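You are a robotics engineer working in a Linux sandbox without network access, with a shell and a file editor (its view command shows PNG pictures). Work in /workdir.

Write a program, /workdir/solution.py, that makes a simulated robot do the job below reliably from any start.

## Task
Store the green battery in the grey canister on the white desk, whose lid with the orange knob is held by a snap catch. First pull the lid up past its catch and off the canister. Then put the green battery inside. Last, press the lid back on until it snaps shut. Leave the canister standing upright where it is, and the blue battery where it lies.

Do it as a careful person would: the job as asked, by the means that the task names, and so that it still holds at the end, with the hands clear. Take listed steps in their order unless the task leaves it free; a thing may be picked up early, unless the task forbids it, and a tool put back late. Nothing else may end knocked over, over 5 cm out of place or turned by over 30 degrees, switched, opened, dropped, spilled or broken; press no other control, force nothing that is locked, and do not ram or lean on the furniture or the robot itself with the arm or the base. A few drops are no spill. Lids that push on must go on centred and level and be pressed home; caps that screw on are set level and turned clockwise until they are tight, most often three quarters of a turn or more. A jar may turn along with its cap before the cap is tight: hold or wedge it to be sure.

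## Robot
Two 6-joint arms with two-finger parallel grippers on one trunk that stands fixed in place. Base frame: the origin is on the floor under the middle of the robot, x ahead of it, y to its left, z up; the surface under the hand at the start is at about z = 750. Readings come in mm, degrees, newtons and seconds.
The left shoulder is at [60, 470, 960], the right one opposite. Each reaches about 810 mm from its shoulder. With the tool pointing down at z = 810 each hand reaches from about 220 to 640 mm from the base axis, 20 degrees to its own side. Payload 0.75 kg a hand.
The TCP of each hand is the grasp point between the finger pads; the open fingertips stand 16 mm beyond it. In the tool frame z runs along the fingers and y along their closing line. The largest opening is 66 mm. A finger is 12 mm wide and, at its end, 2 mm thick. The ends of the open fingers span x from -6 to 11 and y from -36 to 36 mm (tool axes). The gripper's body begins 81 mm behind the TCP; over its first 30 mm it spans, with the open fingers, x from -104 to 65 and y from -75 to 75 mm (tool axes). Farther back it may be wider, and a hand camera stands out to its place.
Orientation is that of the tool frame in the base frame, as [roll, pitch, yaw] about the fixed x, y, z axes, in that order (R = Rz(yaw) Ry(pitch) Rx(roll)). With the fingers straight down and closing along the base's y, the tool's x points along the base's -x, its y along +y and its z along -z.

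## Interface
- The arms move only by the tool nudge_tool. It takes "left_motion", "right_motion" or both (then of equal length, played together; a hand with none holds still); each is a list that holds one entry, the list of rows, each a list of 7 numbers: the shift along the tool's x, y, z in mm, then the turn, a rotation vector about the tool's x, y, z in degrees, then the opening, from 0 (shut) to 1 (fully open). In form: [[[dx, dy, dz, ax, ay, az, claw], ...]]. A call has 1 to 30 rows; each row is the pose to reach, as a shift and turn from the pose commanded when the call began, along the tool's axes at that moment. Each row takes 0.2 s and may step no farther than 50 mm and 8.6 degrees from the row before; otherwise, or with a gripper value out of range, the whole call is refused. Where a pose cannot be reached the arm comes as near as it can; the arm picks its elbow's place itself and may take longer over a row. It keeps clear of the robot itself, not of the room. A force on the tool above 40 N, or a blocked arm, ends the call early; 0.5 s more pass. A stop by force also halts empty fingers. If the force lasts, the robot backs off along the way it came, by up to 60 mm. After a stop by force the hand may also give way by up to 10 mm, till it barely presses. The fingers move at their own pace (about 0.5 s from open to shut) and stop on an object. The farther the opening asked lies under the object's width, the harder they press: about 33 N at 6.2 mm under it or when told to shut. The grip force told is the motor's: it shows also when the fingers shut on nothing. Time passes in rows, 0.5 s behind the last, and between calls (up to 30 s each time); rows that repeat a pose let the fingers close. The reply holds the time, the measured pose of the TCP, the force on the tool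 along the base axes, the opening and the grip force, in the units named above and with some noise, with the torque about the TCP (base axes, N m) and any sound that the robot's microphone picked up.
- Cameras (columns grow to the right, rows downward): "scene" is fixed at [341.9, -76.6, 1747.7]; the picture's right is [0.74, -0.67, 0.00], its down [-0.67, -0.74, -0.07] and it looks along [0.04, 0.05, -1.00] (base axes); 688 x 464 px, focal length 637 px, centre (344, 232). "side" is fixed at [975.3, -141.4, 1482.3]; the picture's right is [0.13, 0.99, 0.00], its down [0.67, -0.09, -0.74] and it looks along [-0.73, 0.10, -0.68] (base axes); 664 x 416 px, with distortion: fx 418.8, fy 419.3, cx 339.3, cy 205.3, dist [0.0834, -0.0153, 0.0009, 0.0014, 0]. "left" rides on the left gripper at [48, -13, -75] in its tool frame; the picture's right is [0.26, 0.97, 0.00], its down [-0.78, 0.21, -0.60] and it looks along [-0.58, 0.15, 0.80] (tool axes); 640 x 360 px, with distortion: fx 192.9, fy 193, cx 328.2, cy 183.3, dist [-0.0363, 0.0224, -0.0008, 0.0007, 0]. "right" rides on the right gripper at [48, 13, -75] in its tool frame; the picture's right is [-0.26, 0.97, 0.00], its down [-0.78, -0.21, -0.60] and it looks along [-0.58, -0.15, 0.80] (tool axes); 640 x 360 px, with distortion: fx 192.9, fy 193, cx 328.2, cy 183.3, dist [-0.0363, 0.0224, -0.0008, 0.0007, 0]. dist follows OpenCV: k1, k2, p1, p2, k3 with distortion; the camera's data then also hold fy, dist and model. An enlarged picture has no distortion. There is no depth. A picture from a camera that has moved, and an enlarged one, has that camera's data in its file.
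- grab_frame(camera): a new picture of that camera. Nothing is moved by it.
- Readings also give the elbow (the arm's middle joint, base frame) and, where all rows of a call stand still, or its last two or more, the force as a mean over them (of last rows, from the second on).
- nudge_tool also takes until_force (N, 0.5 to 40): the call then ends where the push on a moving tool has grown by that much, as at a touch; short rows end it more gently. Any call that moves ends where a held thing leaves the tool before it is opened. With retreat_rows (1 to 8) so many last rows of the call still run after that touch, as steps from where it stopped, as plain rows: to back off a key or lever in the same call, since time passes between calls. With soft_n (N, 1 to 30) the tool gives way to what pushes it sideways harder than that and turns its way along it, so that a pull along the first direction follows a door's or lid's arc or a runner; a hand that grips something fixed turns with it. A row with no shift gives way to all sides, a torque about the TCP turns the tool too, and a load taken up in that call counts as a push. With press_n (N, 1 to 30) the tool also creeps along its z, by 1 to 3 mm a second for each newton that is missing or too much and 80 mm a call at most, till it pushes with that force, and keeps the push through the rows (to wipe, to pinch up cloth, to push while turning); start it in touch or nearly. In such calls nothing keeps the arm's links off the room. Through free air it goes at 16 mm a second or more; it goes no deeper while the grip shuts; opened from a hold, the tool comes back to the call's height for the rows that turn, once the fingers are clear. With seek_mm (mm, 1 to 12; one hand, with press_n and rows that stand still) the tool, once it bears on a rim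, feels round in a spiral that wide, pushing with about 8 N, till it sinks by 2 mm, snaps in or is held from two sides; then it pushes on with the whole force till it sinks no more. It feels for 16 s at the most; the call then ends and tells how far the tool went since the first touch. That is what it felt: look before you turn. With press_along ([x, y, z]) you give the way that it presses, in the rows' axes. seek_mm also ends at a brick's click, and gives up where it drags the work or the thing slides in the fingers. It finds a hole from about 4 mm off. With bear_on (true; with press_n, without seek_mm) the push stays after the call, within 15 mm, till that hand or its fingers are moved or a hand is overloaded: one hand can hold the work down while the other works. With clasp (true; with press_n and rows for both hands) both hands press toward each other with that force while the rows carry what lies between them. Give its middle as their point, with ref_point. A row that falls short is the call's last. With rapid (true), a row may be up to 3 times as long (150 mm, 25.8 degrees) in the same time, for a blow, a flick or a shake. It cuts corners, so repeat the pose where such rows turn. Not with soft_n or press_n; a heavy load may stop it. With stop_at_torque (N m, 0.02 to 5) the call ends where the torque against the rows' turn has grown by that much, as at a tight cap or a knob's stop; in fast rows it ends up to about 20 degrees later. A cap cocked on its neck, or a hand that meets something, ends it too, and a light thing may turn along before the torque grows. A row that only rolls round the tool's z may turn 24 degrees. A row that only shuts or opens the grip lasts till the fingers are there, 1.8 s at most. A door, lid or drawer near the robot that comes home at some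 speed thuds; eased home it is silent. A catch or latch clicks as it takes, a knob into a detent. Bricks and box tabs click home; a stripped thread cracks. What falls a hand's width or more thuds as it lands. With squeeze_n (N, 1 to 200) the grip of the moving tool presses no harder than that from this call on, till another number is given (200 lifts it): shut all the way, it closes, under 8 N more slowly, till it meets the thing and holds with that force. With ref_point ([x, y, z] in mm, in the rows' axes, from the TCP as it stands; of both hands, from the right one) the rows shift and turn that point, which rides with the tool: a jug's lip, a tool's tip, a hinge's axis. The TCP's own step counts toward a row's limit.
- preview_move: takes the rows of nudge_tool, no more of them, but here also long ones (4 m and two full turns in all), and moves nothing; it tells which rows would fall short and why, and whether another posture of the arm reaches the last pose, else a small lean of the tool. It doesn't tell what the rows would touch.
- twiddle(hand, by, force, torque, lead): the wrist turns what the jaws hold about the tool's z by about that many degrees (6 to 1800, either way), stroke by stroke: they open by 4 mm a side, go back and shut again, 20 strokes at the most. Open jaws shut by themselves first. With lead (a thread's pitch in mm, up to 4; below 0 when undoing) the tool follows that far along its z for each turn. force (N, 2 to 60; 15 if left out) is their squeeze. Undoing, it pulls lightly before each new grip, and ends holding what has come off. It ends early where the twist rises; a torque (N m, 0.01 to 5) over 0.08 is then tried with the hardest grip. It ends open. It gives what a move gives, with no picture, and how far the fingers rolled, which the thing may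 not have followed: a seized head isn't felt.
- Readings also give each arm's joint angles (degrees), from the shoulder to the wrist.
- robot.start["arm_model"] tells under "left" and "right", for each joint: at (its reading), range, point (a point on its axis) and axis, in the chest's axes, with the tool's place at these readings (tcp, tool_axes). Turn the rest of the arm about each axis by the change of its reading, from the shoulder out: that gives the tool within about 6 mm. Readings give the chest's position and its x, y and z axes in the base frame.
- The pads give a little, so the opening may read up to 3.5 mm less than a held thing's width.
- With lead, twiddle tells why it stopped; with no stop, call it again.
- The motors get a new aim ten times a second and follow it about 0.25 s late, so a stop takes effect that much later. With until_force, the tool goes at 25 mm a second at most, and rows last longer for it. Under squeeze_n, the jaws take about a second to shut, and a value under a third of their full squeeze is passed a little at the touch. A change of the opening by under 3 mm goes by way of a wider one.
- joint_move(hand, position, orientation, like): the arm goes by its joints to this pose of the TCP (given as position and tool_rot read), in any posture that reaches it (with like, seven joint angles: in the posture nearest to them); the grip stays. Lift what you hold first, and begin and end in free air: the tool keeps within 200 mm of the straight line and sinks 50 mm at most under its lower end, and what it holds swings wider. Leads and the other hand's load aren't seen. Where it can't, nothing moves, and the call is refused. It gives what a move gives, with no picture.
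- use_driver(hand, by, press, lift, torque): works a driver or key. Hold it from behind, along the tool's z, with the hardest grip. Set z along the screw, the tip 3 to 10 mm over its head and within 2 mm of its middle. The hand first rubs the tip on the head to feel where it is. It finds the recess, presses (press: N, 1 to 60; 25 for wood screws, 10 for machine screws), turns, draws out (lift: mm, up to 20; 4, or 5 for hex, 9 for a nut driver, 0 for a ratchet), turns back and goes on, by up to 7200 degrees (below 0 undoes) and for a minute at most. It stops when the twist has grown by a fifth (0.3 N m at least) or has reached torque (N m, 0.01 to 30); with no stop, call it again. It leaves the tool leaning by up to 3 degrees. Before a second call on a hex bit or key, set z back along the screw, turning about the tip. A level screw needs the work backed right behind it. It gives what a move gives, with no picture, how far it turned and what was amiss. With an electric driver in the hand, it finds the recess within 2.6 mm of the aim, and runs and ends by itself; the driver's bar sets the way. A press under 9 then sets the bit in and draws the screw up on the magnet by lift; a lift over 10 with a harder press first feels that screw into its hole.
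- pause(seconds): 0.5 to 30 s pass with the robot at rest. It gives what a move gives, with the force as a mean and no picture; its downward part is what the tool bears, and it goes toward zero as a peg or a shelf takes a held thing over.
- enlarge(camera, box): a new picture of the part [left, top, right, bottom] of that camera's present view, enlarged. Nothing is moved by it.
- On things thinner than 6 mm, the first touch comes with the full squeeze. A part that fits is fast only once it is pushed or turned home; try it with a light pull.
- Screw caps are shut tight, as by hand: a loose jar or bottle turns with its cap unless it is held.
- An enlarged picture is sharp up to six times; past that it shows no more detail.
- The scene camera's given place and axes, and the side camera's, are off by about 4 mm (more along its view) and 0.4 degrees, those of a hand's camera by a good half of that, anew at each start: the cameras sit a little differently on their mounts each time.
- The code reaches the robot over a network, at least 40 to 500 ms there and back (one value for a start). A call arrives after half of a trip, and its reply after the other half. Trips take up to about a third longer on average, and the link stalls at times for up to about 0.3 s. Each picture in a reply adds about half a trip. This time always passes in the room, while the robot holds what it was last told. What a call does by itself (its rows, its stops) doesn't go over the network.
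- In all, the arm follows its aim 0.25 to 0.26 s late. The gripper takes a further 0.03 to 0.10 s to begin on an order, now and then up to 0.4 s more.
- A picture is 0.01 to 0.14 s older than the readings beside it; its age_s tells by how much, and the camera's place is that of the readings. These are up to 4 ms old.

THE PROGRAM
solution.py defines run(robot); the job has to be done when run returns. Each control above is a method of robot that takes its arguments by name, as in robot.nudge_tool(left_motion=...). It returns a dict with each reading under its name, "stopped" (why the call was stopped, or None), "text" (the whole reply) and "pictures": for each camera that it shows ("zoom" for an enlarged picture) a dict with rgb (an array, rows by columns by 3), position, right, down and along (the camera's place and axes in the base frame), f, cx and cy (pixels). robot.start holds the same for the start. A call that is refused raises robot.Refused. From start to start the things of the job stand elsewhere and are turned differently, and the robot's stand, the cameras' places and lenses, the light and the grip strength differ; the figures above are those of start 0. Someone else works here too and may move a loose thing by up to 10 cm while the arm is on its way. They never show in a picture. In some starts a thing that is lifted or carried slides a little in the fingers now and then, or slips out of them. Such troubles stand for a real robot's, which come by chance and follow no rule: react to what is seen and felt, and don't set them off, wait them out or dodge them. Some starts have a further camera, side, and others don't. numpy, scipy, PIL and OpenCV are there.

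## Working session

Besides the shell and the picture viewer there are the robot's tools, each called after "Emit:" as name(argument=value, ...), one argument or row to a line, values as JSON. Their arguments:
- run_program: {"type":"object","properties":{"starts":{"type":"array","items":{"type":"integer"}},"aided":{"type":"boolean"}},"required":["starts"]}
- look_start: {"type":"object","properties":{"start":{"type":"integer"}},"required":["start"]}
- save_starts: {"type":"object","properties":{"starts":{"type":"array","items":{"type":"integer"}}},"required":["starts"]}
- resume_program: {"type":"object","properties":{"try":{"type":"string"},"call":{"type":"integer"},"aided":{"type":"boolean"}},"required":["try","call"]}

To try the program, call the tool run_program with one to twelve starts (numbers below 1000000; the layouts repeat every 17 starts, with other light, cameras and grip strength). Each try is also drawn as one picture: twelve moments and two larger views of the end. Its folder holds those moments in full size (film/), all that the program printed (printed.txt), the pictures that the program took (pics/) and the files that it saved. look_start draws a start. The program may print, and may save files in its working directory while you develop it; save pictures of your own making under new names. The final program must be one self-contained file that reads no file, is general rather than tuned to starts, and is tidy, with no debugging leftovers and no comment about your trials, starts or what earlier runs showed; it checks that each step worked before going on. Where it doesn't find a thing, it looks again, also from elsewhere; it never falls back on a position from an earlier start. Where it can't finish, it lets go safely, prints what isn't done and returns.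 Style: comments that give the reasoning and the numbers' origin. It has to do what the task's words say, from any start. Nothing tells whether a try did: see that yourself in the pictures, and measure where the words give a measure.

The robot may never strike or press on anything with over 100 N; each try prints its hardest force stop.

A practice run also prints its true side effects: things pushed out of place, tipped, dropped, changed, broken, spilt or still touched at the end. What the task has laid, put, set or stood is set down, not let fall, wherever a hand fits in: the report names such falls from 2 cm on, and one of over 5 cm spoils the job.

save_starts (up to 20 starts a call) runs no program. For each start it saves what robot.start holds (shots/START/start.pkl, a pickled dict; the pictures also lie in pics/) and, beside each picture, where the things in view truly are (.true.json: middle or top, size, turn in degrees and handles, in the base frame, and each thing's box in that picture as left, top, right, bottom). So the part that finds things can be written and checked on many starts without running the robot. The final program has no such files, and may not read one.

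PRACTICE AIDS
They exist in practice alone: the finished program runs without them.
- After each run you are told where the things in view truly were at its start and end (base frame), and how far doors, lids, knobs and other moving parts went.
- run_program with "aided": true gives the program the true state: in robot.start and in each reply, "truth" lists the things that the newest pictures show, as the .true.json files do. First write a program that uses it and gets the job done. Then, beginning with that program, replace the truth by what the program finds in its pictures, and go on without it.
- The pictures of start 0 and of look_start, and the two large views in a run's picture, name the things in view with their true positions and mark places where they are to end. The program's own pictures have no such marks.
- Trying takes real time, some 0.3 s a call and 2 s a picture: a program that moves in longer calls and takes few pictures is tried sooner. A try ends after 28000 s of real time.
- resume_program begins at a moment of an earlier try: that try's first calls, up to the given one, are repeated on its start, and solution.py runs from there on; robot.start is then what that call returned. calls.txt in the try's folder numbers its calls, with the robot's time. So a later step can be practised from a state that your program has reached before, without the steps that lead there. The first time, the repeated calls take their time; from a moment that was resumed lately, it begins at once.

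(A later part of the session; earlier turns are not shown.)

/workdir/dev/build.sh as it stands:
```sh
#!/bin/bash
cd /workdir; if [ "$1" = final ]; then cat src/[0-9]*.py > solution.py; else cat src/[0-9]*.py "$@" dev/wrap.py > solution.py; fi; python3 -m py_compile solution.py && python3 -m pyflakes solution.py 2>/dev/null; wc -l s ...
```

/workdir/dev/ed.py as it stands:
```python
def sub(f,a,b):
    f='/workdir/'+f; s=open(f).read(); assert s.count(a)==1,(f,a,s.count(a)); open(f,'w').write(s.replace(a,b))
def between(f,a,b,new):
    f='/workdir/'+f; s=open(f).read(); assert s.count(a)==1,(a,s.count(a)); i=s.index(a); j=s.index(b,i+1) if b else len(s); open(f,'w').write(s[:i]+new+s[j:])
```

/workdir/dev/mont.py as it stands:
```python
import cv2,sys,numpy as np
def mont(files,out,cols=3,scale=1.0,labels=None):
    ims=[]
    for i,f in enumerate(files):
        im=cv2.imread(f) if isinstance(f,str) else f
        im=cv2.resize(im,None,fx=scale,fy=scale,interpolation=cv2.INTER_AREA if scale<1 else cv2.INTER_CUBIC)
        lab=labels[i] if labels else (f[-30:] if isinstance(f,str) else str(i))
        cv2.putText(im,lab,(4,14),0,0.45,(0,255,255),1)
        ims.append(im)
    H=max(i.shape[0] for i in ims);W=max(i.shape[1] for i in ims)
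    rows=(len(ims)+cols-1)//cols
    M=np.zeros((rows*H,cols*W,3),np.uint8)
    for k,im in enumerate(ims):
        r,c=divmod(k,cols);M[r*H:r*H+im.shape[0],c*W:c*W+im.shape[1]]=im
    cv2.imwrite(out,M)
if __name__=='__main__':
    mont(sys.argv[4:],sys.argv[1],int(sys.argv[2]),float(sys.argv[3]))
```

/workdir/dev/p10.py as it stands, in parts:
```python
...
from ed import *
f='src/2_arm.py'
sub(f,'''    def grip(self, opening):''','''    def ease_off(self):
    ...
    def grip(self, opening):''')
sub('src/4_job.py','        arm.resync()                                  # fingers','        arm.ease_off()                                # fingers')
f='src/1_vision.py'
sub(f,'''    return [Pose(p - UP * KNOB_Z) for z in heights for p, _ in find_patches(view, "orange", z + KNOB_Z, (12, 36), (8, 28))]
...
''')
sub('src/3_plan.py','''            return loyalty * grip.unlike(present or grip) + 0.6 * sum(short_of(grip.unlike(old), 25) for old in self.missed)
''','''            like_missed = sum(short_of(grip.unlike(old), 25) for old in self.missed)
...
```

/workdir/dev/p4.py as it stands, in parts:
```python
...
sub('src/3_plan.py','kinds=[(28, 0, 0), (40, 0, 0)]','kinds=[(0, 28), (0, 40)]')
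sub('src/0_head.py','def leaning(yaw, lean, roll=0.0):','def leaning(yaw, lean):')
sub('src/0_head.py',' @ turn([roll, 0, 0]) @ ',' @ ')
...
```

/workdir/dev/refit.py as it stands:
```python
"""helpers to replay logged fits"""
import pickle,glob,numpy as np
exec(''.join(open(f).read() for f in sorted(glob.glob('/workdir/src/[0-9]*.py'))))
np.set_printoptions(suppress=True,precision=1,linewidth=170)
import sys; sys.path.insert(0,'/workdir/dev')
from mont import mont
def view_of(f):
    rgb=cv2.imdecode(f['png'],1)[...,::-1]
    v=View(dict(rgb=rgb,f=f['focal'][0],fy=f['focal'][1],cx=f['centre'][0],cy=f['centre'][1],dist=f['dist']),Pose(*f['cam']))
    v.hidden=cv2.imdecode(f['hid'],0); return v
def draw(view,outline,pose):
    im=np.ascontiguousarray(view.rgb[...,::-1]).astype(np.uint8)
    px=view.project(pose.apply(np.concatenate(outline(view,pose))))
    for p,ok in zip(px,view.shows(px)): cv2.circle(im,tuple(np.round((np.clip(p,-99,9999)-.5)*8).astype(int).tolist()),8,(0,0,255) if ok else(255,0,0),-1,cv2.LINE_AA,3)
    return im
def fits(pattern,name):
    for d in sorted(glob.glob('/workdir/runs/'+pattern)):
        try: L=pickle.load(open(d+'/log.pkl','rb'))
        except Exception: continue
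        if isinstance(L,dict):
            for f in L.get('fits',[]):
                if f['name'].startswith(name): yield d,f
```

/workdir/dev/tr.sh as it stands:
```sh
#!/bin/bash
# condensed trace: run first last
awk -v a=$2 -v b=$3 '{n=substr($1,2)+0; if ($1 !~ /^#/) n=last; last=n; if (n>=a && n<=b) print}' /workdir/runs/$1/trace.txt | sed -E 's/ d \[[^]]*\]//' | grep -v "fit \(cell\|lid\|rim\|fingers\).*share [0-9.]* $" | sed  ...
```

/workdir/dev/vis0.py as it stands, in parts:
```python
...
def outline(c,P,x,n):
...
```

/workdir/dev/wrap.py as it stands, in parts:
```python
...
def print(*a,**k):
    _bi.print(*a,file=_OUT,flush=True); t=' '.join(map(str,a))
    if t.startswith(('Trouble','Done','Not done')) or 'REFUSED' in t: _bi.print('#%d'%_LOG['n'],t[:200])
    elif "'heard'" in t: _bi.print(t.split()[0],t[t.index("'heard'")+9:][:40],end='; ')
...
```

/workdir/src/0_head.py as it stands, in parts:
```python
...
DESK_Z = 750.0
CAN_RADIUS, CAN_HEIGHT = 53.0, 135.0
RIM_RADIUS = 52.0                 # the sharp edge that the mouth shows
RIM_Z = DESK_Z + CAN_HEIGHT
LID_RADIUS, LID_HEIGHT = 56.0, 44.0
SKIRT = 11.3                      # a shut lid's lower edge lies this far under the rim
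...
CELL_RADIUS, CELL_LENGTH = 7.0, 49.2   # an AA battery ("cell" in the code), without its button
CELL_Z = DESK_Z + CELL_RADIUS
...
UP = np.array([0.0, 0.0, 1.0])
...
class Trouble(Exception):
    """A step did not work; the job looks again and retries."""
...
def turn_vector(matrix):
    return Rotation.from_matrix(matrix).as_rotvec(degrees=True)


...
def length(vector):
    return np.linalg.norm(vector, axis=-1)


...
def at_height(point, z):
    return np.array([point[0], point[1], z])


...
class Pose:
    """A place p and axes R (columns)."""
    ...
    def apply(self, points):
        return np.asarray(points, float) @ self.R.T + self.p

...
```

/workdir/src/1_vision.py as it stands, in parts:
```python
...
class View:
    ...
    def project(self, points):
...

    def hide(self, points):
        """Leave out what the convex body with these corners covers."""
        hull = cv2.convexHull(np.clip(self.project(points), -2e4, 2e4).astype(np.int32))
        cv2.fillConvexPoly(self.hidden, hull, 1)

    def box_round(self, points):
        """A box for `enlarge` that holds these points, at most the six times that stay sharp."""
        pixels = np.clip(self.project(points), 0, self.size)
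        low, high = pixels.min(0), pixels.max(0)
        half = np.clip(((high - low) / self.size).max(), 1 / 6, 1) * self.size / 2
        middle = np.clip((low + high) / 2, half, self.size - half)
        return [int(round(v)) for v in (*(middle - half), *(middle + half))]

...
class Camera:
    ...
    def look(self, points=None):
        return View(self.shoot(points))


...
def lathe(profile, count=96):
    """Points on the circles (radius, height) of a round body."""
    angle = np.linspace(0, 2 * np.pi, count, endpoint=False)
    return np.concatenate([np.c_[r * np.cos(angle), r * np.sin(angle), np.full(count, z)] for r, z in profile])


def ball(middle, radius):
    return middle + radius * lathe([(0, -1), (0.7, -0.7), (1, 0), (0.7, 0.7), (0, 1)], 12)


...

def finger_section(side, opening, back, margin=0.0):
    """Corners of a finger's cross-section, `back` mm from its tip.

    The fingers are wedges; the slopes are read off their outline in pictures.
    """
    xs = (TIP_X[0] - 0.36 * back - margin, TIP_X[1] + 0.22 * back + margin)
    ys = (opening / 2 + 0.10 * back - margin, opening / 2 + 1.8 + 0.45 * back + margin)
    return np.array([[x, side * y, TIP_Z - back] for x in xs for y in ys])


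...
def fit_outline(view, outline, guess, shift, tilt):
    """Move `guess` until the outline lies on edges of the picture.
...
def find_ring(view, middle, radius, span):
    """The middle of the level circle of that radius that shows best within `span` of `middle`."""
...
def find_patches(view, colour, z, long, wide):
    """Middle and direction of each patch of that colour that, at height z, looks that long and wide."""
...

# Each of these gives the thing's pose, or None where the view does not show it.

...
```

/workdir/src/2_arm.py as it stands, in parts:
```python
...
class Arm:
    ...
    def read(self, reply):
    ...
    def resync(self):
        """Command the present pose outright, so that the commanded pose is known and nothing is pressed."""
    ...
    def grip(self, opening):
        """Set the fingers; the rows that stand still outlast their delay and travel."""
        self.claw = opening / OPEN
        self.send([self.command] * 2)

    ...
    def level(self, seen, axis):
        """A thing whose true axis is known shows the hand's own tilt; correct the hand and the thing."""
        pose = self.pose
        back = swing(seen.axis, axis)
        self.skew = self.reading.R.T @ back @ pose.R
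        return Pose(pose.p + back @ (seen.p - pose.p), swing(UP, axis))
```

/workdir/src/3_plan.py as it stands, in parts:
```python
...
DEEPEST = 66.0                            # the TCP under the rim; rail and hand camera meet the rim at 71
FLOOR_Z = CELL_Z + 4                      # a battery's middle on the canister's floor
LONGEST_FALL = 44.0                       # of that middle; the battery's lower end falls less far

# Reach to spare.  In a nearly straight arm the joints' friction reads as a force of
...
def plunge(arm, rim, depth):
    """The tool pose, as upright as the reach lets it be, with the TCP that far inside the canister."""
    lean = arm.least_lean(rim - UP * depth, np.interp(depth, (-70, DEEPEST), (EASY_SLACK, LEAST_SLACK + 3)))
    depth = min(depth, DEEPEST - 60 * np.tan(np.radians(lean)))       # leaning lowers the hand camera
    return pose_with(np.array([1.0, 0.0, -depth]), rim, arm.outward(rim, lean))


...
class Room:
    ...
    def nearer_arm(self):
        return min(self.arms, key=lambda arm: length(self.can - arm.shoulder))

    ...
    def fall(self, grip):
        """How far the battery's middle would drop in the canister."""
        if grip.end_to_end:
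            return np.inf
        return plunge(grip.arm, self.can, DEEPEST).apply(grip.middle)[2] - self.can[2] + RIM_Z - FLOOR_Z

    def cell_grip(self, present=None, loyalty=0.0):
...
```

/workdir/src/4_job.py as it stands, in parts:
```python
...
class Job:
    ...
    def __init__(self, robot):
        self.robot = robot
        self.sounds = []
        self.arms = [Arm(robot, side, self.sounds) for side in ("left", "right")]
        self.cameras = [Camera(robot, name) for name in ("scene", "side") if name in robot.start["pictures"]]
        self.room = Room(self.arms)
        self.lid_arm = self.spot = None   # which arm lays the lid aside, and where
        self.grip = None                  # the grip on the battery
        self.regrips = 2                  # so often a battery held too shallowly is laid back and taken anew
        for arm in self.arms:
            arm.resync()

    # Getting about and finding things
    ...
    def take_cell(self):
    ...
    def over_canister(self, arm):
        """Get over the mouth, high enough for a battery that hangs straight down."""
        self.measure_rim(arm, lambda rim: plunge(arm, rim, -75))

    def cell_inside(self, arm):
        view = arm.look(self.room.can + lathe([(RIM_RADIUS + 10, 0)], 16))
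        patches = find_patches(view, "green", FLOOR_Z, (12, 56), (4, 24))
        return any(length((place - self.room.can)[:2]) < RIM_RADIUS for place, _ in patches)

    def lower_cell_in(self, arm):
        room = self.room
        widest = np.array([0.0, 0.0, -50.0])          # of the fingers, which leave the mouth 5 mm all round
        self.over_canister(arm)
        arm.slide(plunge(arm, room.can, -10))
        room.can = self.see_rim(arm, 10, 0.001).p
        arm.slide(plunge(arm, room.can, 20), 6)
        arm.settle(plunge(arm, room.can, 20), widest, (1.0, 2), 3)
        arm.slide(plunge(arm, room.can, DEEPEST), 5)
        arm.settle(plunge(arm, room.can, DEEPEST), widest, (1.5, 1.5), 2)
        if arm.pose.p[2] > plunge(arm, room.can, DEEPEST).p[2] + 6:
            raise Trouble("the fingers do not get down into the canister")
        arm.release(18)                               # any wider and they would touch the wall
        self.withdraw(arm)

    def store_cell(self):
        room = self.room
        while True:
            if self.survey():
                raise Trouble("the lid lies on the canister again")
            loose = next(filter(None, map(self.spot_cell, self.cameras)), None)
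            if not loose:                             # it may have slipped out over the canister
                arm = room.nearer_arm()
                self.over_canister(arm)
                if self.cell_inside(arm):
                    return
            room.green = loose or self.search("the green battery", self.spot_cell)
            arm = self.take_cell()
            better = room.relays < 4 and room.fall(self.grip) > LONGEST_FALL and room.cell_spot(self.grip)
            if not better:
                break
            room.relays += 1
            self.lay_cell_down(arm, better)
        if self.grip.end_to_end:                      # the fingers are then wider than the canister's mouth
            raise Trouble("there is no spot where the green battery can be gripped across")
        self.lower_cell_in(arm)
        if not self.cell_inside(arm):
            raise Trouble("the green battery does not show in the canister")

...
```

Emit:
run_program(
  starts=[124,127,131,140,136,137,138,139,141,142,143,144],
  aided=true,
)

```text
start 124: the program ran to its end; ended at 155 s after 121 calls; force stops 0; side effects: none; picture: runs/033_start124/film.png
truly, at the start (base frame, mm): canister middle [327.0, -132.0, 817.0], turned 21.0 degrees; aa battery middle [531.0, -57.0, 757.0], turned -14.0 degrees; lid middle [327.0, -132.0, 893.0], turned 21.0 degrees; aa battery middle [353.0, -313.0, 757.0], turned -45.0 degrees
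truly, at the end (base frame, mm): canister middle [326.0, -129.0, 817.0], turned 22.0 degrees; aa battery middle [323.0, -128.0, 761.0], turned 60.0 degrees; lid middle [326.0, -129.0, 892.0], turned 21.0 degrees; aa battery middle [353.0, -313.0, 757.0], turned -45.0 degrees
truly, parts that move: ctrl key slides from 0 (shut) to 2 (open) mm: -0 at the start, -0 to -0 on the way, -0 at the end; shift key slides from 0 (shut) to 2 (open) mm: -0 at the start, -0 to -0 on the way, -0 at the end; caps key slides from 0 (shut) to 2 (open) mm: -0 at the start, -0 to -0 on the way, -0 at the end; tab key slides from 0 (shut) to 2 (open) mm: -0 at the start, -0 to -0 on the way, -0 at the end; esc key slides from 0 (shut) to 2 (open) mm: -0 at the start, -0 to -0 on the way, -0 at the end; alt key slides from 0 (shut) to 2 (open) mm: -0 at the start, -0 to -0 on the way, -0 at the end; one key slides from 0 (shut) to 2 (open) mm: -0 at the start, -0 to -0 on the way, -0 at the end; letter a key slides from 0 (shut) to 2 (open) mm: -0 at the start, -0 to -0 on the way, -0 at the end
#21 'pop'}; #112 'snap'}; #121 Done: the green battery is in the canister and the lid has snapped shut.

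start 127: the program ran to its end; ended at 200 s after 157 calls; force stops 0; side effects: none; picture: runs/033_start127/film.png
truly, at the start (base frame, mm): canister middle [294.0, -86.0, 817.0], turned -98.0 degrees; aa battery middle [488.0, -18.0, 757.0], turned -169.0 degrees; lid middle [294.0, -86.0, 893.0], turned -98.0 degrees; aa battery middle [268.0, -235.0, 757.0], turned -45.0 degrees
truly, at the end (base frame, mm): canister middle [297.0, -85.0, 817.0], turned -99.0 degrees; aa battery middle [299.0, -83.0, 761.0], turned -123.0 degrees; lid middle [297.0, -85.0, 893.0], turned -99.0 degrees; aa battery middle [268.0, -235.0, 757.0], turned -45.0 degrees
truly, parts that move: ctrl key slides from 0 (shut) to 2 (open) mm: -0 at the start, -0 to -0 on the way, -0 at the end; caps key slides from 0 (shut) to 2 (open) mm: -0 at the start, -0 to -0 on the way, -0 at the end; shift key slides from 0 (shut) to 2 (open) mm: -0 at the start, -0 to -0 on the way, -0 at the end; tab key slides from 0 (shut) to 2 (open) mm: -0 at the start, -0 to -0 on the way, -0 at the end; esc key slides from 0 (shut) to 2 (open) mm: -0 at the start, -0 to -0 on the way, -0 at the end
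#21 'pop'}; #76 Trouble: the battery has slid in the fingers.
#148 'snap'}; #157 Done: the green battery is in the canister and the lid has snapped shut.

start 131: the program ran to its end; ended at 222 s after 129 calls; force stops 0; side effects: none; picture: runs/033_start131/film.png
truly, at the start (base frame, mm): canister middle [337.0, 0.0, 817.0], turned 5.0 degrees; aa battery middle [547.0, 20.0, 757.0], turned -176.0 degrees; lid middle [337.0, 0.0, 893.0], turned 5.0 degrees; aa battery middle [333.0, -169.0, 757.0], turned -45.0 degrees
truly, at the end (base frame, mm): canister middle [344.0, 3.0, 817.0], turned 6.0 degrees; aa battery middle [339.0, 6.0, 761.0], turned 117.0 degrees; lid middle [343.0, 2.0, 892.0], turned 6.0 degrees; aa battery middle [333.0, -169.0, 757.0], turned -45.0 degrees
truly, parts that move: ctrl key slides from 0 (shut) to 2 (open) mm: -0 at the start, -0 to -0 on the way, -0 at the end; caps key slides from 0 (shut) to 2 (open) mm: -0 at the start, -0 to -0 on the way, -0 at the end; esc key slides from 0 (shut) to 2 (open) mm: -0 at the start, -0 to -0 on the way, -0 at the end; tab key slides from 0 (shut) to 2 (open) mm: -0 at the start, -0 to -0 on the way, -0 at the end; shift key slides from 0 (shut) to 2 (open) mm: -0 at the start, -0 to -0 on the way, -0 at the end; one key slides from 0 (shut) to 2 (open) mm: -0 at the start, -0 to -0 on the way, -0 at the end; letter q key slides from 0 (shut) to 2 (open) mm: -0 at the start, -0 to -0 on the way, -0 at the end; letter a key slides from 0 (shut) to 2 (open) mm: -0 at the start, -0 to -0 on the way, -0 at the end
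#21 'pop'}; #120 'snap'}; #129 Done: the green battery is in the canister and the lid has snapped shut.

start 140: the program ran to its end; ended at 242 s after 168 calls; force stops 0; side effects: none; picture: runs/033_start140/film.png
truly, at the start (base frame, mm): canister middle [383.0, -63.0, 817.0], turned 46.0 degrees; aa battery middle [562.0, 39.0, 757.0], turned -162.0 degrees; lid middle [383.0, -63.0, 893.0], turned 46.0 degrees; aa battery middle [337.0, -165.0, 757.0], turned -45.0 degrees
truly, at the end (base frame, mm): canister middle [385.0, -59.0, 817.0], turned 47.0 degrees; aa battery middle [381.0, -56.0, 761.0], turned -121.0 degrees; lid middle [385.0, -59.0, 893.0], turned 46.0 degrees; aa battery middle [337.0, -165.0, 757.0], turned -45.0 degrees
truly, parts that move: ctrl key slides from 0 (shut) to 2 (open) mm: -0 at the start, -0 to -0 on the way, -0 at the end; shift key slides from 0 (shut) to 2 (open) mm: -0 at the start, -0 to -0 on the way, -0 at the end; caps key slides from 0 (shut) to 2 (open) mm: -0 at the start, -0 to -0 on the way, -0 at the end; tab key slides from 0 (shut) to 2 (open) mm: -0 at the start, -0 to -0 on the way, -0 at the end; alt key slides from 0 (shut) to 2 (open) mm: -0 at the start, -0 to -0 on the way, -0 at the end
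#22 'pop'}; #159 'snap'}; #168 Done: the green battery is in the canister and the lid has snapped shut.

start 136: the program ran to its end; ended at 219 s after 158 calls; force stops 0; side effects: none; picture: runs/033_start136/film.png
truly, at the start (base frame, mm): canister middle [433.0, -62.0, 817.0], turned -67.0 degrees; aa battery middle [592.0, -67.0, 757.0], turned -172.0 degrees; lid middle [433.0, -62.0, 893.0], turned -67.0 degrees; aa battery middle [259.0, -290.0, 757.0], turned -45.0 degrees
truly, at the end (base frame, mm): canister middle [435.0, -60.0, 817.0], turned -67.0 degrees; aa battery middle [430.0, -62.0, 761.0], turned -126.0 degrees; aa battery middle [259.0, -290.0, 757.0], turned -45.0 degrees; lid middle [435.0, -60.0, 893.0], turned -67.0 degrees
truly, parts that move: ctrl key slides from 0 (shut) to 2 (open) mm: -0 at the start, -0 to -0 on the way, -0 at the end; caps key slides from 0 (shut) to 2 (open) mm: -0 at the start, -0 to -0 on the way, -0 at the end; shift key slides from 0 (shut) to 2 (open) mm: -0 at the start, -0 to -0 on the way, -0 at the end; tab key slides from 0 (shut) to 2 (open) mm: -0 at the start, -0 to -0 on the way, -0 at the end; esc key slides from 0 (shut) to 2 (open) mm: -0 at the start, -0 to -0 on the way, -0 at the end; one key slides from 0 (shut) to 2 (open) mm: -0 at the start, -0 to -0 on the way, -0 at the end; alt key slides from 0 (shut) to 2 (open) mm: -0 at the start, -0 to -0 on the way, -0 at the end; letter a key slides from 0 (shut) to 2 (open) mm: -0 at the start, -0 to -0 on the way, -0 at the end
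#21 'pop'}; #149 'snap'}; #158 Done: the green battery is in the canister and the lid has snapped shut.

start 137: the program ran to its end; ended at 229 s after 138 calls; force stops 0; side effects: none; picture: runs/033_start137/film.png
truly, at the start (base frame, mm): canister middle [294.0, -88.0, 817.0], turned 63.0 degrees; aa battery middle [521.0, 36.0, 757.0], turned -81.0 degrees; lid middle [294.0, -88.0, 893.0], turned 63.0 degrees; aa battery middle [231.0, -192.0, 757.0], turned -45.0 degrees
truly, at the end (base frame, mm): canister middle [296.0, -85.0, 817.0], turned 63.0 degrees; aa battery middle [292.0, -93.0, 761.0], turned -123.0 degrees; lid middle [296.0, -85.0, 893.0], turned 63.0 degrees; aa battery middle [231.0, -192.0, 757.0], turned -45.0 degrees
#21 'pop'}; #129 'snap'}; #138 Done: the green battery is in the canister and the lid has snapped shut.

start 138: the program ran to its end; ended at 174 s after 132 calls; force stops 0; side effects: none; picture: runs/033_start138/film.png
truly, at the start (base frame, mm): canister middle [296.0, -7.0, 817.0], turned -35.0 degrees; aa battery middle [587.0, -41.0, 757.0], turned 15.0 degrees; lid middle [296.0, -7.0, 893.0], turned -35.0 degrees; aa battery middle [246.0, -207.0, 757.0], turned -45.0 degrees
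truly, at the end (base frame, mm): canister middle [299.0, -5.0, 817.0], turned -36.0 degrees; aa battery middle [300.0, -6.0, 761.0], turned 63.0 degrees; aa battery middle [246.0, -207.0, 757.0], turned -45.0 degrees; lid middle [299.0, -5.0, 893.0], turned -35.0 degrees
#23 'pop'}; #123 'snap'}; #132 Done: the green battery is in the canister and the lid has snapped shut.

start 139: the program ran to its end; ended at 468 s after 325 calls; force stops 0; side effects: none; picture: runs/033_start139/film.png
truly, at the start (base frame, mm): canister middle [236.0, 65.0, 817.0], turned -177.0 degrees; aa battery middle [308.0, 289.0, 757.0], turned 76.0 degrees; lid middle [236.0, 65.0, 893.0], turned -177.0 degrees
truly, at the end (base frame, mm): canister middle [235.0, 66.0, 817.0], turned -177.0 degrees; aa battery middle [236.0, 68.0, 779.0], turned -158.0 degrees
truly, parts that move: ctrl key slides from 0 (shut) to 2 (open) mm: -0 at the start, -0 to -0 on the way, -0 at the end; shift key slides from 0 (shut) to 2 (open) mm: -0 at the start, -0 to -0 on the way, -0 at the end; caps key slides from 0 (shut) to 2 (open) mm: -0 at the start, -0 to -0 on the way, -0 at the end; tab key slides from 0 (shut) to 2 (open) mm: -0 at the start, -0 to -0 on the way, -0 at the end
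#21 'pop'}; #80 Trouble: the green battery does not show in the canister.
#114 Trouble: no camera shows the green battery.
#149 Trouble: no camera shows the green battery.
#184 Trouble: no camera shows the green battery.
#219 Trouble: no camera shows the green battery.
#254 Trouble: no camera shows the green battery.
#289 Trouble: no camera shows the green battery.
#324 Trouble: no camera shows the green battery.
#325 Not done: the green battery is not in the canister; the lid is not snapped back on.

start 141: the program ran to its end; ended at 216 s after 127 calls; force stops 0; side effects: none; picture: runs/033_start141/film.png
truly, at the start (base frame, mm): canister middle [327.0, -132.0, 817.0], turned 21.0 degrees; aa battery middle [531.0, -57.0, 757.0], turned -14.0 degrees; lid middle [327.0, -132.0, 893.0], turned 21.0 degrees; aa battery middle [353.0, -313.0, 757.0], turned -45.0 degrees
truly, at the end (base frame, mm): canister middle [327.0, -127.0, 817.0], turned 22.0 degrees; aa battery middle [328.0, -124.0, 761.0], turned 57.0 degrees; lid middle [327.0, -127.0, 893.0], turned 21.0 degrees; aa battery middle [353.0, -313.0, 757.0], turned -45.0 degrees
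truly, parts that move: ctrl key slides from 0 (shut) to 2 (open) mm: -0 at the start, -0 to -0 on the way, -0 at the end; shift key slides from 0 (shut) to 2 (open) mm: -0 at the start, -0 to -0 on the way, -0 at the end; caps key slides from 0 (shut) to 2 (open) mm: -0 at the start, -0 to -0 on the way, -0 at the end; tab key slides from 0 (shut) to 2 (open) mm: -0 at the start, -0 to -0 on the way, -0 at the end; esc key slides from 0 (shut) to 2 (open) mm: -0 at the start, -0 to -0 on the way, -0 at the end; alt key slides from 0 (shut) to 2 (open) mm: -0 at the start, -0 to -0 on the way, -0 at the end; one key slides from 0 (shut) to 2 (open) mm: -0 at the start, -0 to -0 on the way, -0 at the end; letter a key slides from 0 (shut) to 2 (open) mm: -0 at the start, -0 to -0 on the way, -0 at the end
#20 'pop'}; #118 'snap'}; #127 Done: the green battery is in the canister and the lid has snapped shut.

start 142: the program ran to its end; ended at 206 s after 135 calls; force stops 0; side effects: none; picture: runs/033_start142/film.png
truly, at the start (base frame, mm): canister middle [469.0, 57.0, 817.0], turned -174.0 degrees; aa battery middle [582.0, 136.0, 757.0], turned 133.0 degrees; lid middle [469.0, 57.0, 893.0], turned -174.0 degrees; aa battery middle [337.0, -166.0, 757.0], turned -45.0 degrees
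truly, at the end (base frame, mm): canister middle [468.0, 55.0, 817.0], turned -174.0 degrees; aa battery middle [458.0, 68.0, 761.0], turned 133.0 degrees; aa battery middle [337.0, -166.0, 757.0], turned -45.0 degrees; lid middle [468.0, 55.0, 893.0], turned -174.0 degrees
#22 'pop'}; #126 'snap'}; #135 Done: the green battery is in the canister and the lid has snapped shut.

start 143: the program ran to its end; ended at 157 s after 125 calls; force stops 0; side effects: none; picture: runs/033_start143/film.png
truly, at the start (base frame, mm): canister middle [352.0, -74.0, 817.0], turned -139.0 degrees; aa battery middle [521.0, -68.0, 757.0], turned 31.0 degrees; lid middle [352.0, -74.0, 893.0], turned -139.0 degrees; aa battery middle [358.0, -318.0, 757.0], turned -45.0 degrees
truly, at the end (base frame, mm): canister middle [352.0, -70.0, 817.0], turned -137.0 degrees; aa battery middle [351.0, -74.0, 761.0], turned 52.0 degrees; lid middle [352.0, -70.0, 893.0], turned -138.0 degrees; aa battery middle [358.0, -318.0, 757.0], turned -45.0 degrees
truly, parts that move: ctrl key slides from 0 (shut) to 2 (open) mm: -0 at the start, -0 to -0 on the way, -0 at the end; shift key slides from 0 (shut) to 2 (open) mm: -0 at the start, -0 to -0 on the way, -0 at the end; caps key slides from 0 (shut) to 2 (open) mm: -0 at the start, -0 to -0 on the way, -0 at the end; tab key slides from 0 (shut) to 2 (open) mm: -0 at the start, -0 to -0 on the way, -0 at the end; esc key slides from 0 (shut) to 2 (open) mm: -0 at the start, -0 to -0 on the way, -0 at the end; letter a key slides from 0 (shut) to 2 (open) mm: -0 at the start, -0 to -0 on the way, -0 at the end; one key slides from 0 (shut) to 2 (open) mm: -0 at the start, -0 to -0 on the way, -0 at the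 end; letter q key slides from 0 (shut) to 2 (open) mm: -0 at the start, -0 to -0 on the way, -0 at the end
#19 'pop'}; #116 'snap'}; #125 Done: the green battery is in the canister and the lid has snapped shut.

start 144: the program ran to its end; ended at 164 s after 124 calls; force stops 0; side effects: none; picture: runs/033_start144/film.png
truly, at the start (base frame, mm): canister middle [294.0, -86.0, 817.0], turned -98.0 degrees; aa battery middle [488.0, -18.0, 757.0], turned -169.0 degrees; lid middle [294.0, -86.0, 893.0], turned -98.0 degrees; aa battery middle [267.0, -235.0, 757.0], turned -45.0 degrees
truly, at the end (base frame, mm): canister middle [295.0, -85.0, 817.0], turned -98.0 degrees; aa battery middle [295.0, -86.0, 761.0], turned -123.0 degrees; lid middle [295.0, -85.0, 893.0], turned -98.0 degrees; aa battery middle [267.0, -235.0, 757.0], turned -45.0 degrees
truly, parts that move: ctrl key slides from 0 (shut) to 2 (open) mm: -0 at the start, -0 to -0 on the way, -0 at the end; caps key slides from 0 (shut) to 2 (open) mm: -0 at the start, -0 to -0 on the way, -0 at the end; shift key slides from 0 (shut) to 2 (open) mm: -0 at the start, -0 to -0 on the way, -0 at the end; tab key slides from 0 (shut) to 2 (open) mm: -0 at the start, -0 to -0 on the way, -0 at the end; esc key slides from 0 (shut) to 2 (open) mm: -0 at the start, -0 to -0 on the way, -0 at the end
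#20 'pop'}; #115 'snap'}; #124 Done: the green battery is in the canister and the lid has snapped shut.
```

```bash
cd /workdir; dev/tr.sh 033_start139 60 100 | grep -v settle; ls runs/033_start139/pics | sed -n 20,50p | tr '\n' ' '; grep -n "enlarge\|grab" runs/033_start139/calls.txt | sed -n 18,36p | tr '\n' ';'
```

```text
#61 touch [ 1.  -0.8 -0.8] F [-0.6  1.7  2.7] lag,Fz [(-1.2, 5.5), (-1.2, 6.2), (-1.1, 5.7), (-0.2, 6.9), (1.7, 13.4)]
#62 grip left (0,) -> 13.0
#64 t89  can [235, 66, 817] t0 y-177 | aa  [308, 294, 783] t36 y77 | aa  [305, -12, 757] t0 y0
#64 t89 << depth_of 7.0
#64 t89 >> lower_cell_in left
#67 t100  can [235, 66, 817] t0 y-177 | aa  [229, 71, 929] t84 y107 | aa  [305, -12, 757] t0 y0 
#69 t100 << level [233.8  66.5 883.7] skew [1.5 2.8 0.1]
#71 t102  can [235, 66, 817] t0 y-177 | aa  [232, 72, 926] t79 y114 | aa  [305, -12, 757] t0 y0 
#71 t102 << level [233.5  65.  883.9] skew [1.5 2.5 0.1]
#73 t105  can [235, 66, 817] t0 y-177 | aa  [232, 73, 860] t79 y115 | aa  [305, -12, 757] t0 y0 
#77 grip left (18,) -> 17.8
#80 t117 << cell_inside False
Trouble: the green battery does not show in the canister.
#80 t117 >> free_hands
#81 t120 >> store_cell
#84 t124  can [235, 66, 817] t0 y-177 | aa  [236, 68, 779] t90 y-158
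#90 t131  can [235, 66, 817] t0 y-177 | aa  [236, 68, 779] t90 y-158 | aa  [305, -12, 757] t0 y0 
#92 t131 << level [233.7  64.8 883.6] skew [1.5 2.1 0.1]
#94 t133 << level [234.1  65.  884. ] skew [1.4 2.2 0.1]
#95 t133 << cell_inside False
Trouble: no camera shows the green battery.
016_zoom.png 017_left.json 017_left.png 018_zoom.json 018_zoom.png 020_zoom.json 020_zoom.png 024_zoom.json 024_zoom.png 027_zoom.json 027_zoom.png 030_zoom.json 030_zoom.png 031_zoom.json 031_zoom.png 033_zoom.json 033_zoom.png 035_zoom.json 035_zoom.png 053_scene.json 053_scene.png 054_zoom.json 054_zoom.png 055_zoom.json 055_zoom.png 056_zoom.json 056_zoom.png 057_scene.json 057_scene.png 061_zoom.json 061_zoom.png 46:46 63.8 s enlarge;47:47 64.2 s enlarge;48:48 64.5 s grab_frame;51:51 75.6 s enlarge;52:52 75.9 s grab_frame;53:53 76.1 s enlarge;55:55 79.2 s enlarge;64:64 89.2 s enlarge;67:67 100.2 s enlarge;68:68 100.7 s enlarge;69:69 101.0 s enlarge;71:71 102.4 s enlarge;73:73 105.2 s enlarge;80:80 117.2 s enlarge;83:83 124.5 s grab_frame;84:84 124.8 s enlarge;85:85 125.2 s enlarge;86:86 125.6 s enlarge;87:87 125.9 s grab_frame;
```

```bash
cd /workdir; ls runs/033_start139/pics/*.png | sed -n 22,45p | xargs -n1 basename | tr '\n' ' '; P=runs/033_start139/pics; python3 dev/mont.py view/a.png 2 1 $(ls $P/*.png | sed -n '29,31p;33p;35p;40p')
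```

```text
055_zoom.png 056_zoom.png 057_scene.png 061_zoom.png 062_left.png 063_zoom.png 066_zoom.png 076_zoom.png 080_zoom.png 081_zoom.png 082_zoom.png 085_zoom.png 087_zoom.png 096_zoom.png 100_scene.png 101_zoom.png 102_zoom.png 103_zoom.png 104_scene.png 105_side.png 107_zoom.png 108_zoom.png 109_zoom.png 112_zoom.png 
```

View /workdir/view/a.png

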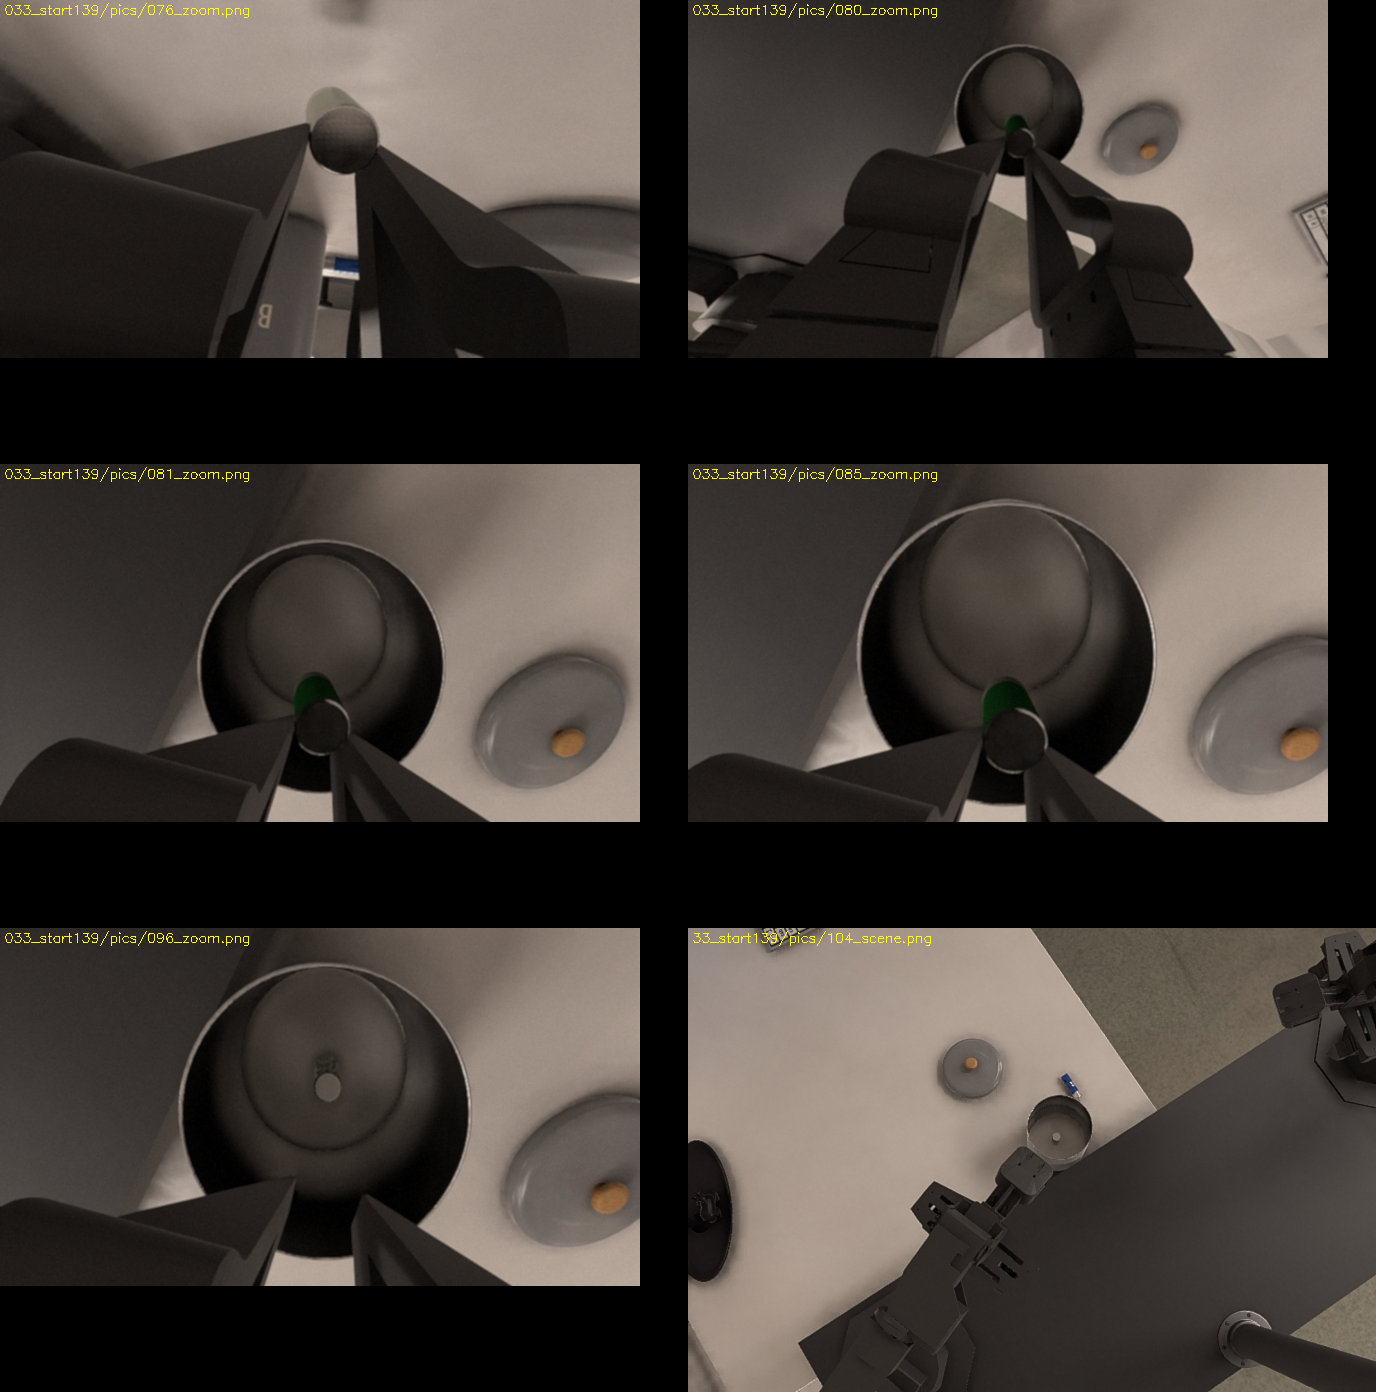

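```bash
cd /workdir; cat > dev/t19.py <<'EOF'
exec(open('dev/refit.py').read())
def end_outline(view,pose): return [lathe([(CELL_RADIUS,0.0)],40)]
res={'stand':[], 'empty':[], 'lying':[]}; ims=[]
for d,f in itertools.chain(fits('03[0-3]_*','rim')):
    if f['share']<0.6 or f['tilt']!=2.0: continue
    v=view_of(f); rim=Pose(*f['pose'])
    b=[o for o in f['truth'] if o['name'].startswith('aa') and length((np.array(o['centre'])-rim.p)[:2])<60]
    z=b[0]['centre'][2] if b else 999
    kind='lying' if z<770 else 'stand' if z<790 else 'empty'
    if kind=='lying': continue
    if b and kind=='empty': v.hide(ball(np.array(b[0]['centre'])+UP*8,16))
    p=find_ring(v,rim.p-UP*(CAN_HEIGHT-4-CELL_LENGTH),CELL_RADIUS,44)
    pose,share=fit_outline(v,end_outline,Pose(p),2.0,2.0)
    res[kind].append(round(share,2))
    if (kind=='empty' and share>0.5) or (kind=='stand' and len(res[kind])<3): ims.append(draw(v,end_outline,pose))
for k in res: print(k,sorted(res[k]))
mont(ims[:12],'view/a.png',3,0.7)
EOF
python3 dev/t19.py
```

```text
stand [1.0, 1.0, 1.0, 1.0, 1.0, 1.0, 1.0]
empty [0.23, 0.23, 0.23, 0.25, 0.25, 0.28, 0.28, 0.3, 0.3, 0.3, 0.3, 0.33, 0.33, 0.35, 0.35, 0.35, 0.35, 0.38, 0.38, 0.39, 0.4, 0.4, 0.4, 0.4, 0.4, 0.4, 0.42, 0.45, 0.45, 0.47, 0.47, 0.47, 0.47, 0.5, 0.5, 0.5, 0.53, 0.55, 0.55, 0.55, 0.55, 0.6, 0.6, 0.6, 0.62, 0.65, 0.68, 0.7]
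lying []
```

View /workdir/view/a.png

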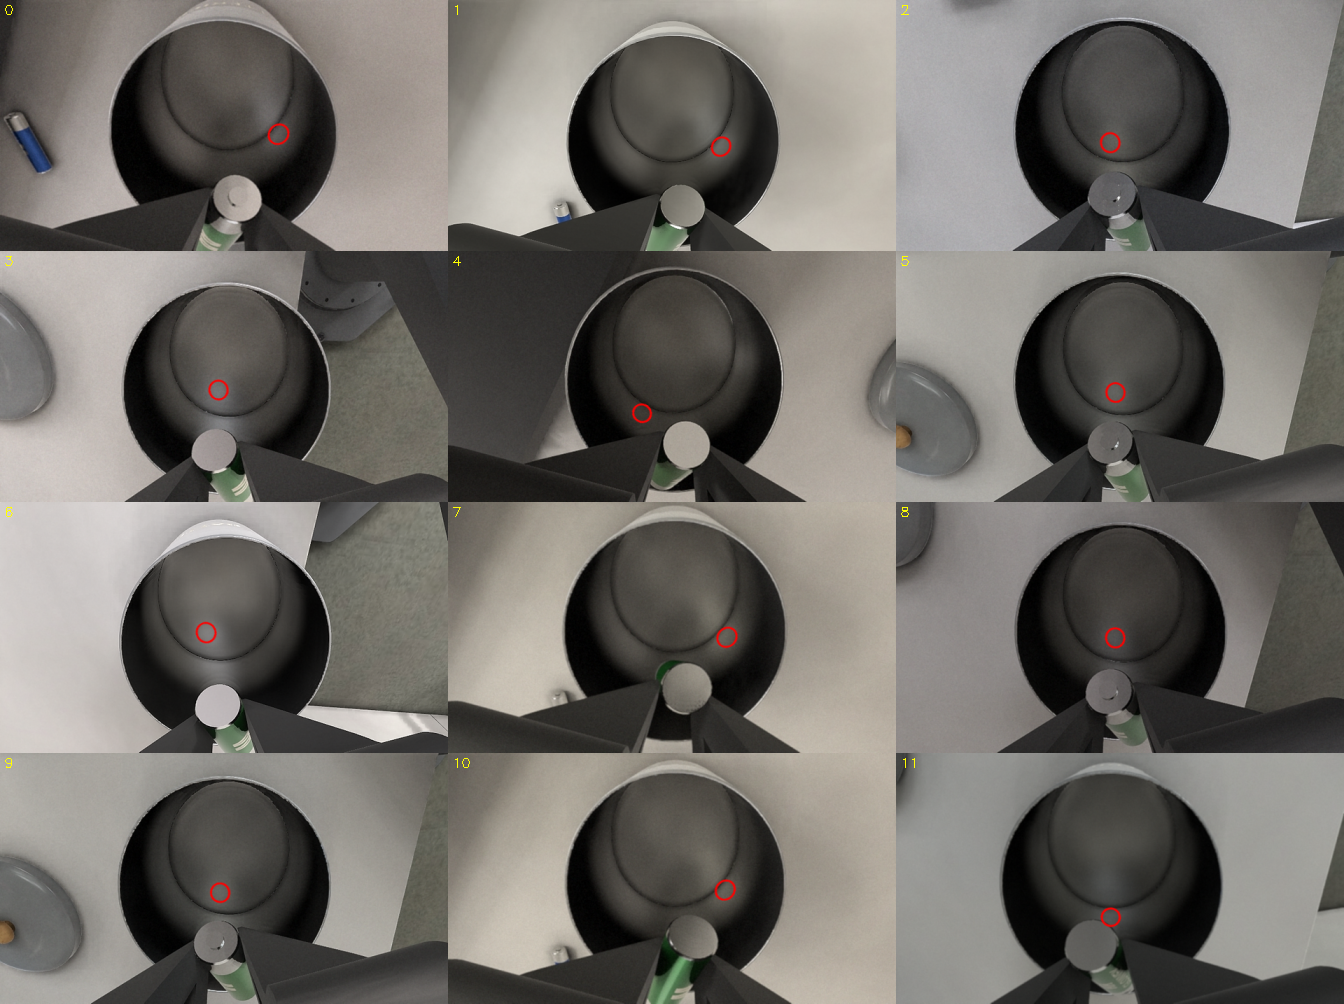

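```bash
cd /workdir; cat > dev/p11.py <<'EOF'
import sys; sys.path.insert(0,'/workdir/dev')
from ed import *
sub('src/0_head.py','''RIM_Z = DESK_Z + CAN_HEIGHT
''','''RIM_Z, FLOOR_Z = DESK_Z + CAN_HEIGHT, DESK_Z + 4.0
''')
f='src/3_plan.py'
sub(f,'''FLOOR_Z = CELL_Z + 4                      # a battery's middle on the canister's floor
LONGEST_FALL = 44.0                       # of that middle; the battery's lower end falls less far
''','''LONGEST_FALL = 44.0                       # of the battery's middle, well under 50; its lower end falls less far
''')
sub(f,'''        return plunge(grip.arm, self.can, DEEPEST).apply(grip.middle)[2] - self.can[2] + RIM_Z - FLOOR_Z
''','''        inside = self.can[2] - plunge(grip.arm, self.can, DEEPEST).apply(grip.middle)[2]
        return RIM_Z - inside - FLOOR_Z - CELL_RADIUS
''')
f='src/1_vision.py'
between(f,'    def hide(self, points):','    def box_round','''    def hide(self, points, all_but=False):
        """Leave out what the convex body with these corners covers, or all but that."""
        hull = cv2.convexHull(np.clip(self.project(points), -2e4, 2e4).astype(np.int32))
        self.hidden |= cv2.fillConvexPoly(np.zeros_like(self.hidden), hull, 1) != all_but

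''')
sub(f,'''def finger_section(side''','''def cell_end_outline(view, pose):
    return [lathe([(CELL_RADIUS, 0.0)], 40)]


def finger_section(side''')
sub(f,'''# Each of these gives the thing's pose''','''def shows_cell_inside(view, rim):
    """Whether the green battery shows in the canister: by its sleeve or, standing on end, as a small disc."""
    patches = find_patches(view, "green", FLOOR_Z + CELL_RADIUS, (12, 56), (4, 24))
    if any(length((place - rim)[:2]) < RIM_RADIUS for place, _ in patches):
        return True
    view.hide(rim + lathe([(RIM_RADIUS - 3, 0)]), all_but=True)
    end = find_ring(view, at_height(rim, FLOOR_Z + CELL_LENGTH), CELL_RADIUS, RIM_RADIUS - CELL_RADIUS)
    # Grain alone may put edges under 0.7 of so small an outline.
    return fit_outline(view, cell_end_outline, Pose(end), 2.0, 2.0)[1] > 0.9


# Each of these gives the thing's pose''')
f='src/4_job.py'
between(f,'    def cell_inside(self, arm):','    def lower_cell_in','''    def cell_inside(self, eye):
        return shows_cell_inside(eye.look(self.room.can + lathe([(RIM_RADIUS + 10, 0)], 16)), self.room.can)

    def cell_stored(self):
        """A battery that does not show on the desk was let go in the canister, or may have slipped into it."""
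        if self.let_go_inside or any(map(self.cell_inside, self.cameras)):
            return True
        arm = self.room.nearer_arm()
        self.over_canister(arm)
        return self.cell_inside(arm)

''')
sub(f,'''            if not loose:                             # it may have slipped out over the canister
                arm = room.nearer_arm()
                self.over_canister(arm)
                if self.cell_inside(arm):
                    return
''','''            if not loose and self.cell_stored():
                return
''')
sub(f,'''would touch the wall
''','''would touch the wall
        self.let_go_inside = True
''')
sub(f,'''        for arm in self.arms:
            arm.resync()
''','''        self.let_go_inside = False
        for arm in self.arms:
            arm.resync()
''')
sub(f,'''            arm = self.take_cell()
''','''            arm, self.let_go_inside = self.take_cell(), False
''')
EOF
python3 dev/p11.py; dev/build.sh
cat > dev/t20.py <<'EOF'
exec(open('dev/refit.py').read())
from collections import defaultdict
res=defaultdict(list); ims=[]
_f=fit_outline
def fit_outline(*a):
    global last; last=_f(*a); return last
for d,f in fits('0[23][0-9]_*','rim'):
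    if f['share']<0.6 or f['tilt'] not in (2.0,3.0) or not f['truth'] or d[14:17]<'027': continue
    v=view_of(f); rim=Pose(*f['pose'])
    fixed=v.pose.p[2]>1300
    if not fixed and f['tilt']==3.0: continue
    if fixed and v.focal[0]<2000: continue
    b=[o for o in f['truth'] if o['name'].startswith('aa') and length((np.array(o['centre'])-rim.p)[:2])<60]
    z=b[0]['centre'][2] if b else 999
    kind='lying' if z<770 else 'stand' if z<790 else 'empty'
    if b and kind=='empty': continue
    last=(None,None); r=shows_cell_inside(v,at_height(rim.p,RIM_Z) if fixed else rim.p)
    res[('fixed' if fixed else 'hand',kind,bool(r))].append(last[1] and round(last[1],2))
    if kind=='empty' and (r or last[1]>0.75): ims.append(draw(v,cell_end_outline,last[0] or rim)); print(d,f['n'],last[1])
for k in res: print(k,len(res[k]),sorted(x for x in res[k] if x is not None)[-12:])
if ims: mont(ims[:12],'view/a.png',3,0.6)
EOF
python3 dev/t20.py
```

```text
1565 solution.py
('fixed', 'empty', False) 127 [0.42, 0.42, 0.45, 0.45, 0.45, 0.47, 0.47, 0.47, 0.5, 0.5, 0.55, 0.57]
('fixed', 'lying', True) 67 []
('hand', 'lying', True) 77 []
('fixed', 'lying', False) 11 [0.0, 0.0, 0.0, 0.0, 0.0, 0.0, 0.2, 0.38, 0.38, 0.42, 0.65]
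('hand', 'lying', False) 1 [0.5]
('fixed', 'stand', True) 1 [1.0]
('hand', 'stand', True) 7 [1.0, 1.0, 1.0, 1.0, 1.0, 1.0, 1.0]
('fixed', 'stand', False) 6 [0.0, 0.0, 0.0, 0.0, 0.0, 0.0]
```

```bash
cd /workdir; cat > dev/p12.py <<'EOF'
import sys; sys.path.insert(0,'/workdir/dev')
from ed import *
sub('src/2_arm.py','''        self.skew = self.reading.R.T @ back @ pose.R
''','''        skew = self.reading.R.T @ back @ pose.R
        if length(turn_vector(skew)) > 15:            # the data sheet says mostly 2 to 6
            raise Trouble(f"the thing under the {self.side} hand does not lie level")
        self.skew = skew
''')
EOF
python3 dev/p12.py; dev/build.sh; rm -rf src_v2; cp -r src src_v2
grep -h "<< level" runs/0[23][0-9]_*/trace.txt | sed 's/.*skew \[//; s/\]//' | awk '{print int(sqrt($1*$1+$2*$2+$3*$3))}' | sort -n | uniq -c | tr '\n' ';'
```

```text
1568 solution.py
    135 0;    294 1;    239 2;    195 3;    187 4;    165 5;     38 6;      3 7;     12 8;      1 9;
```

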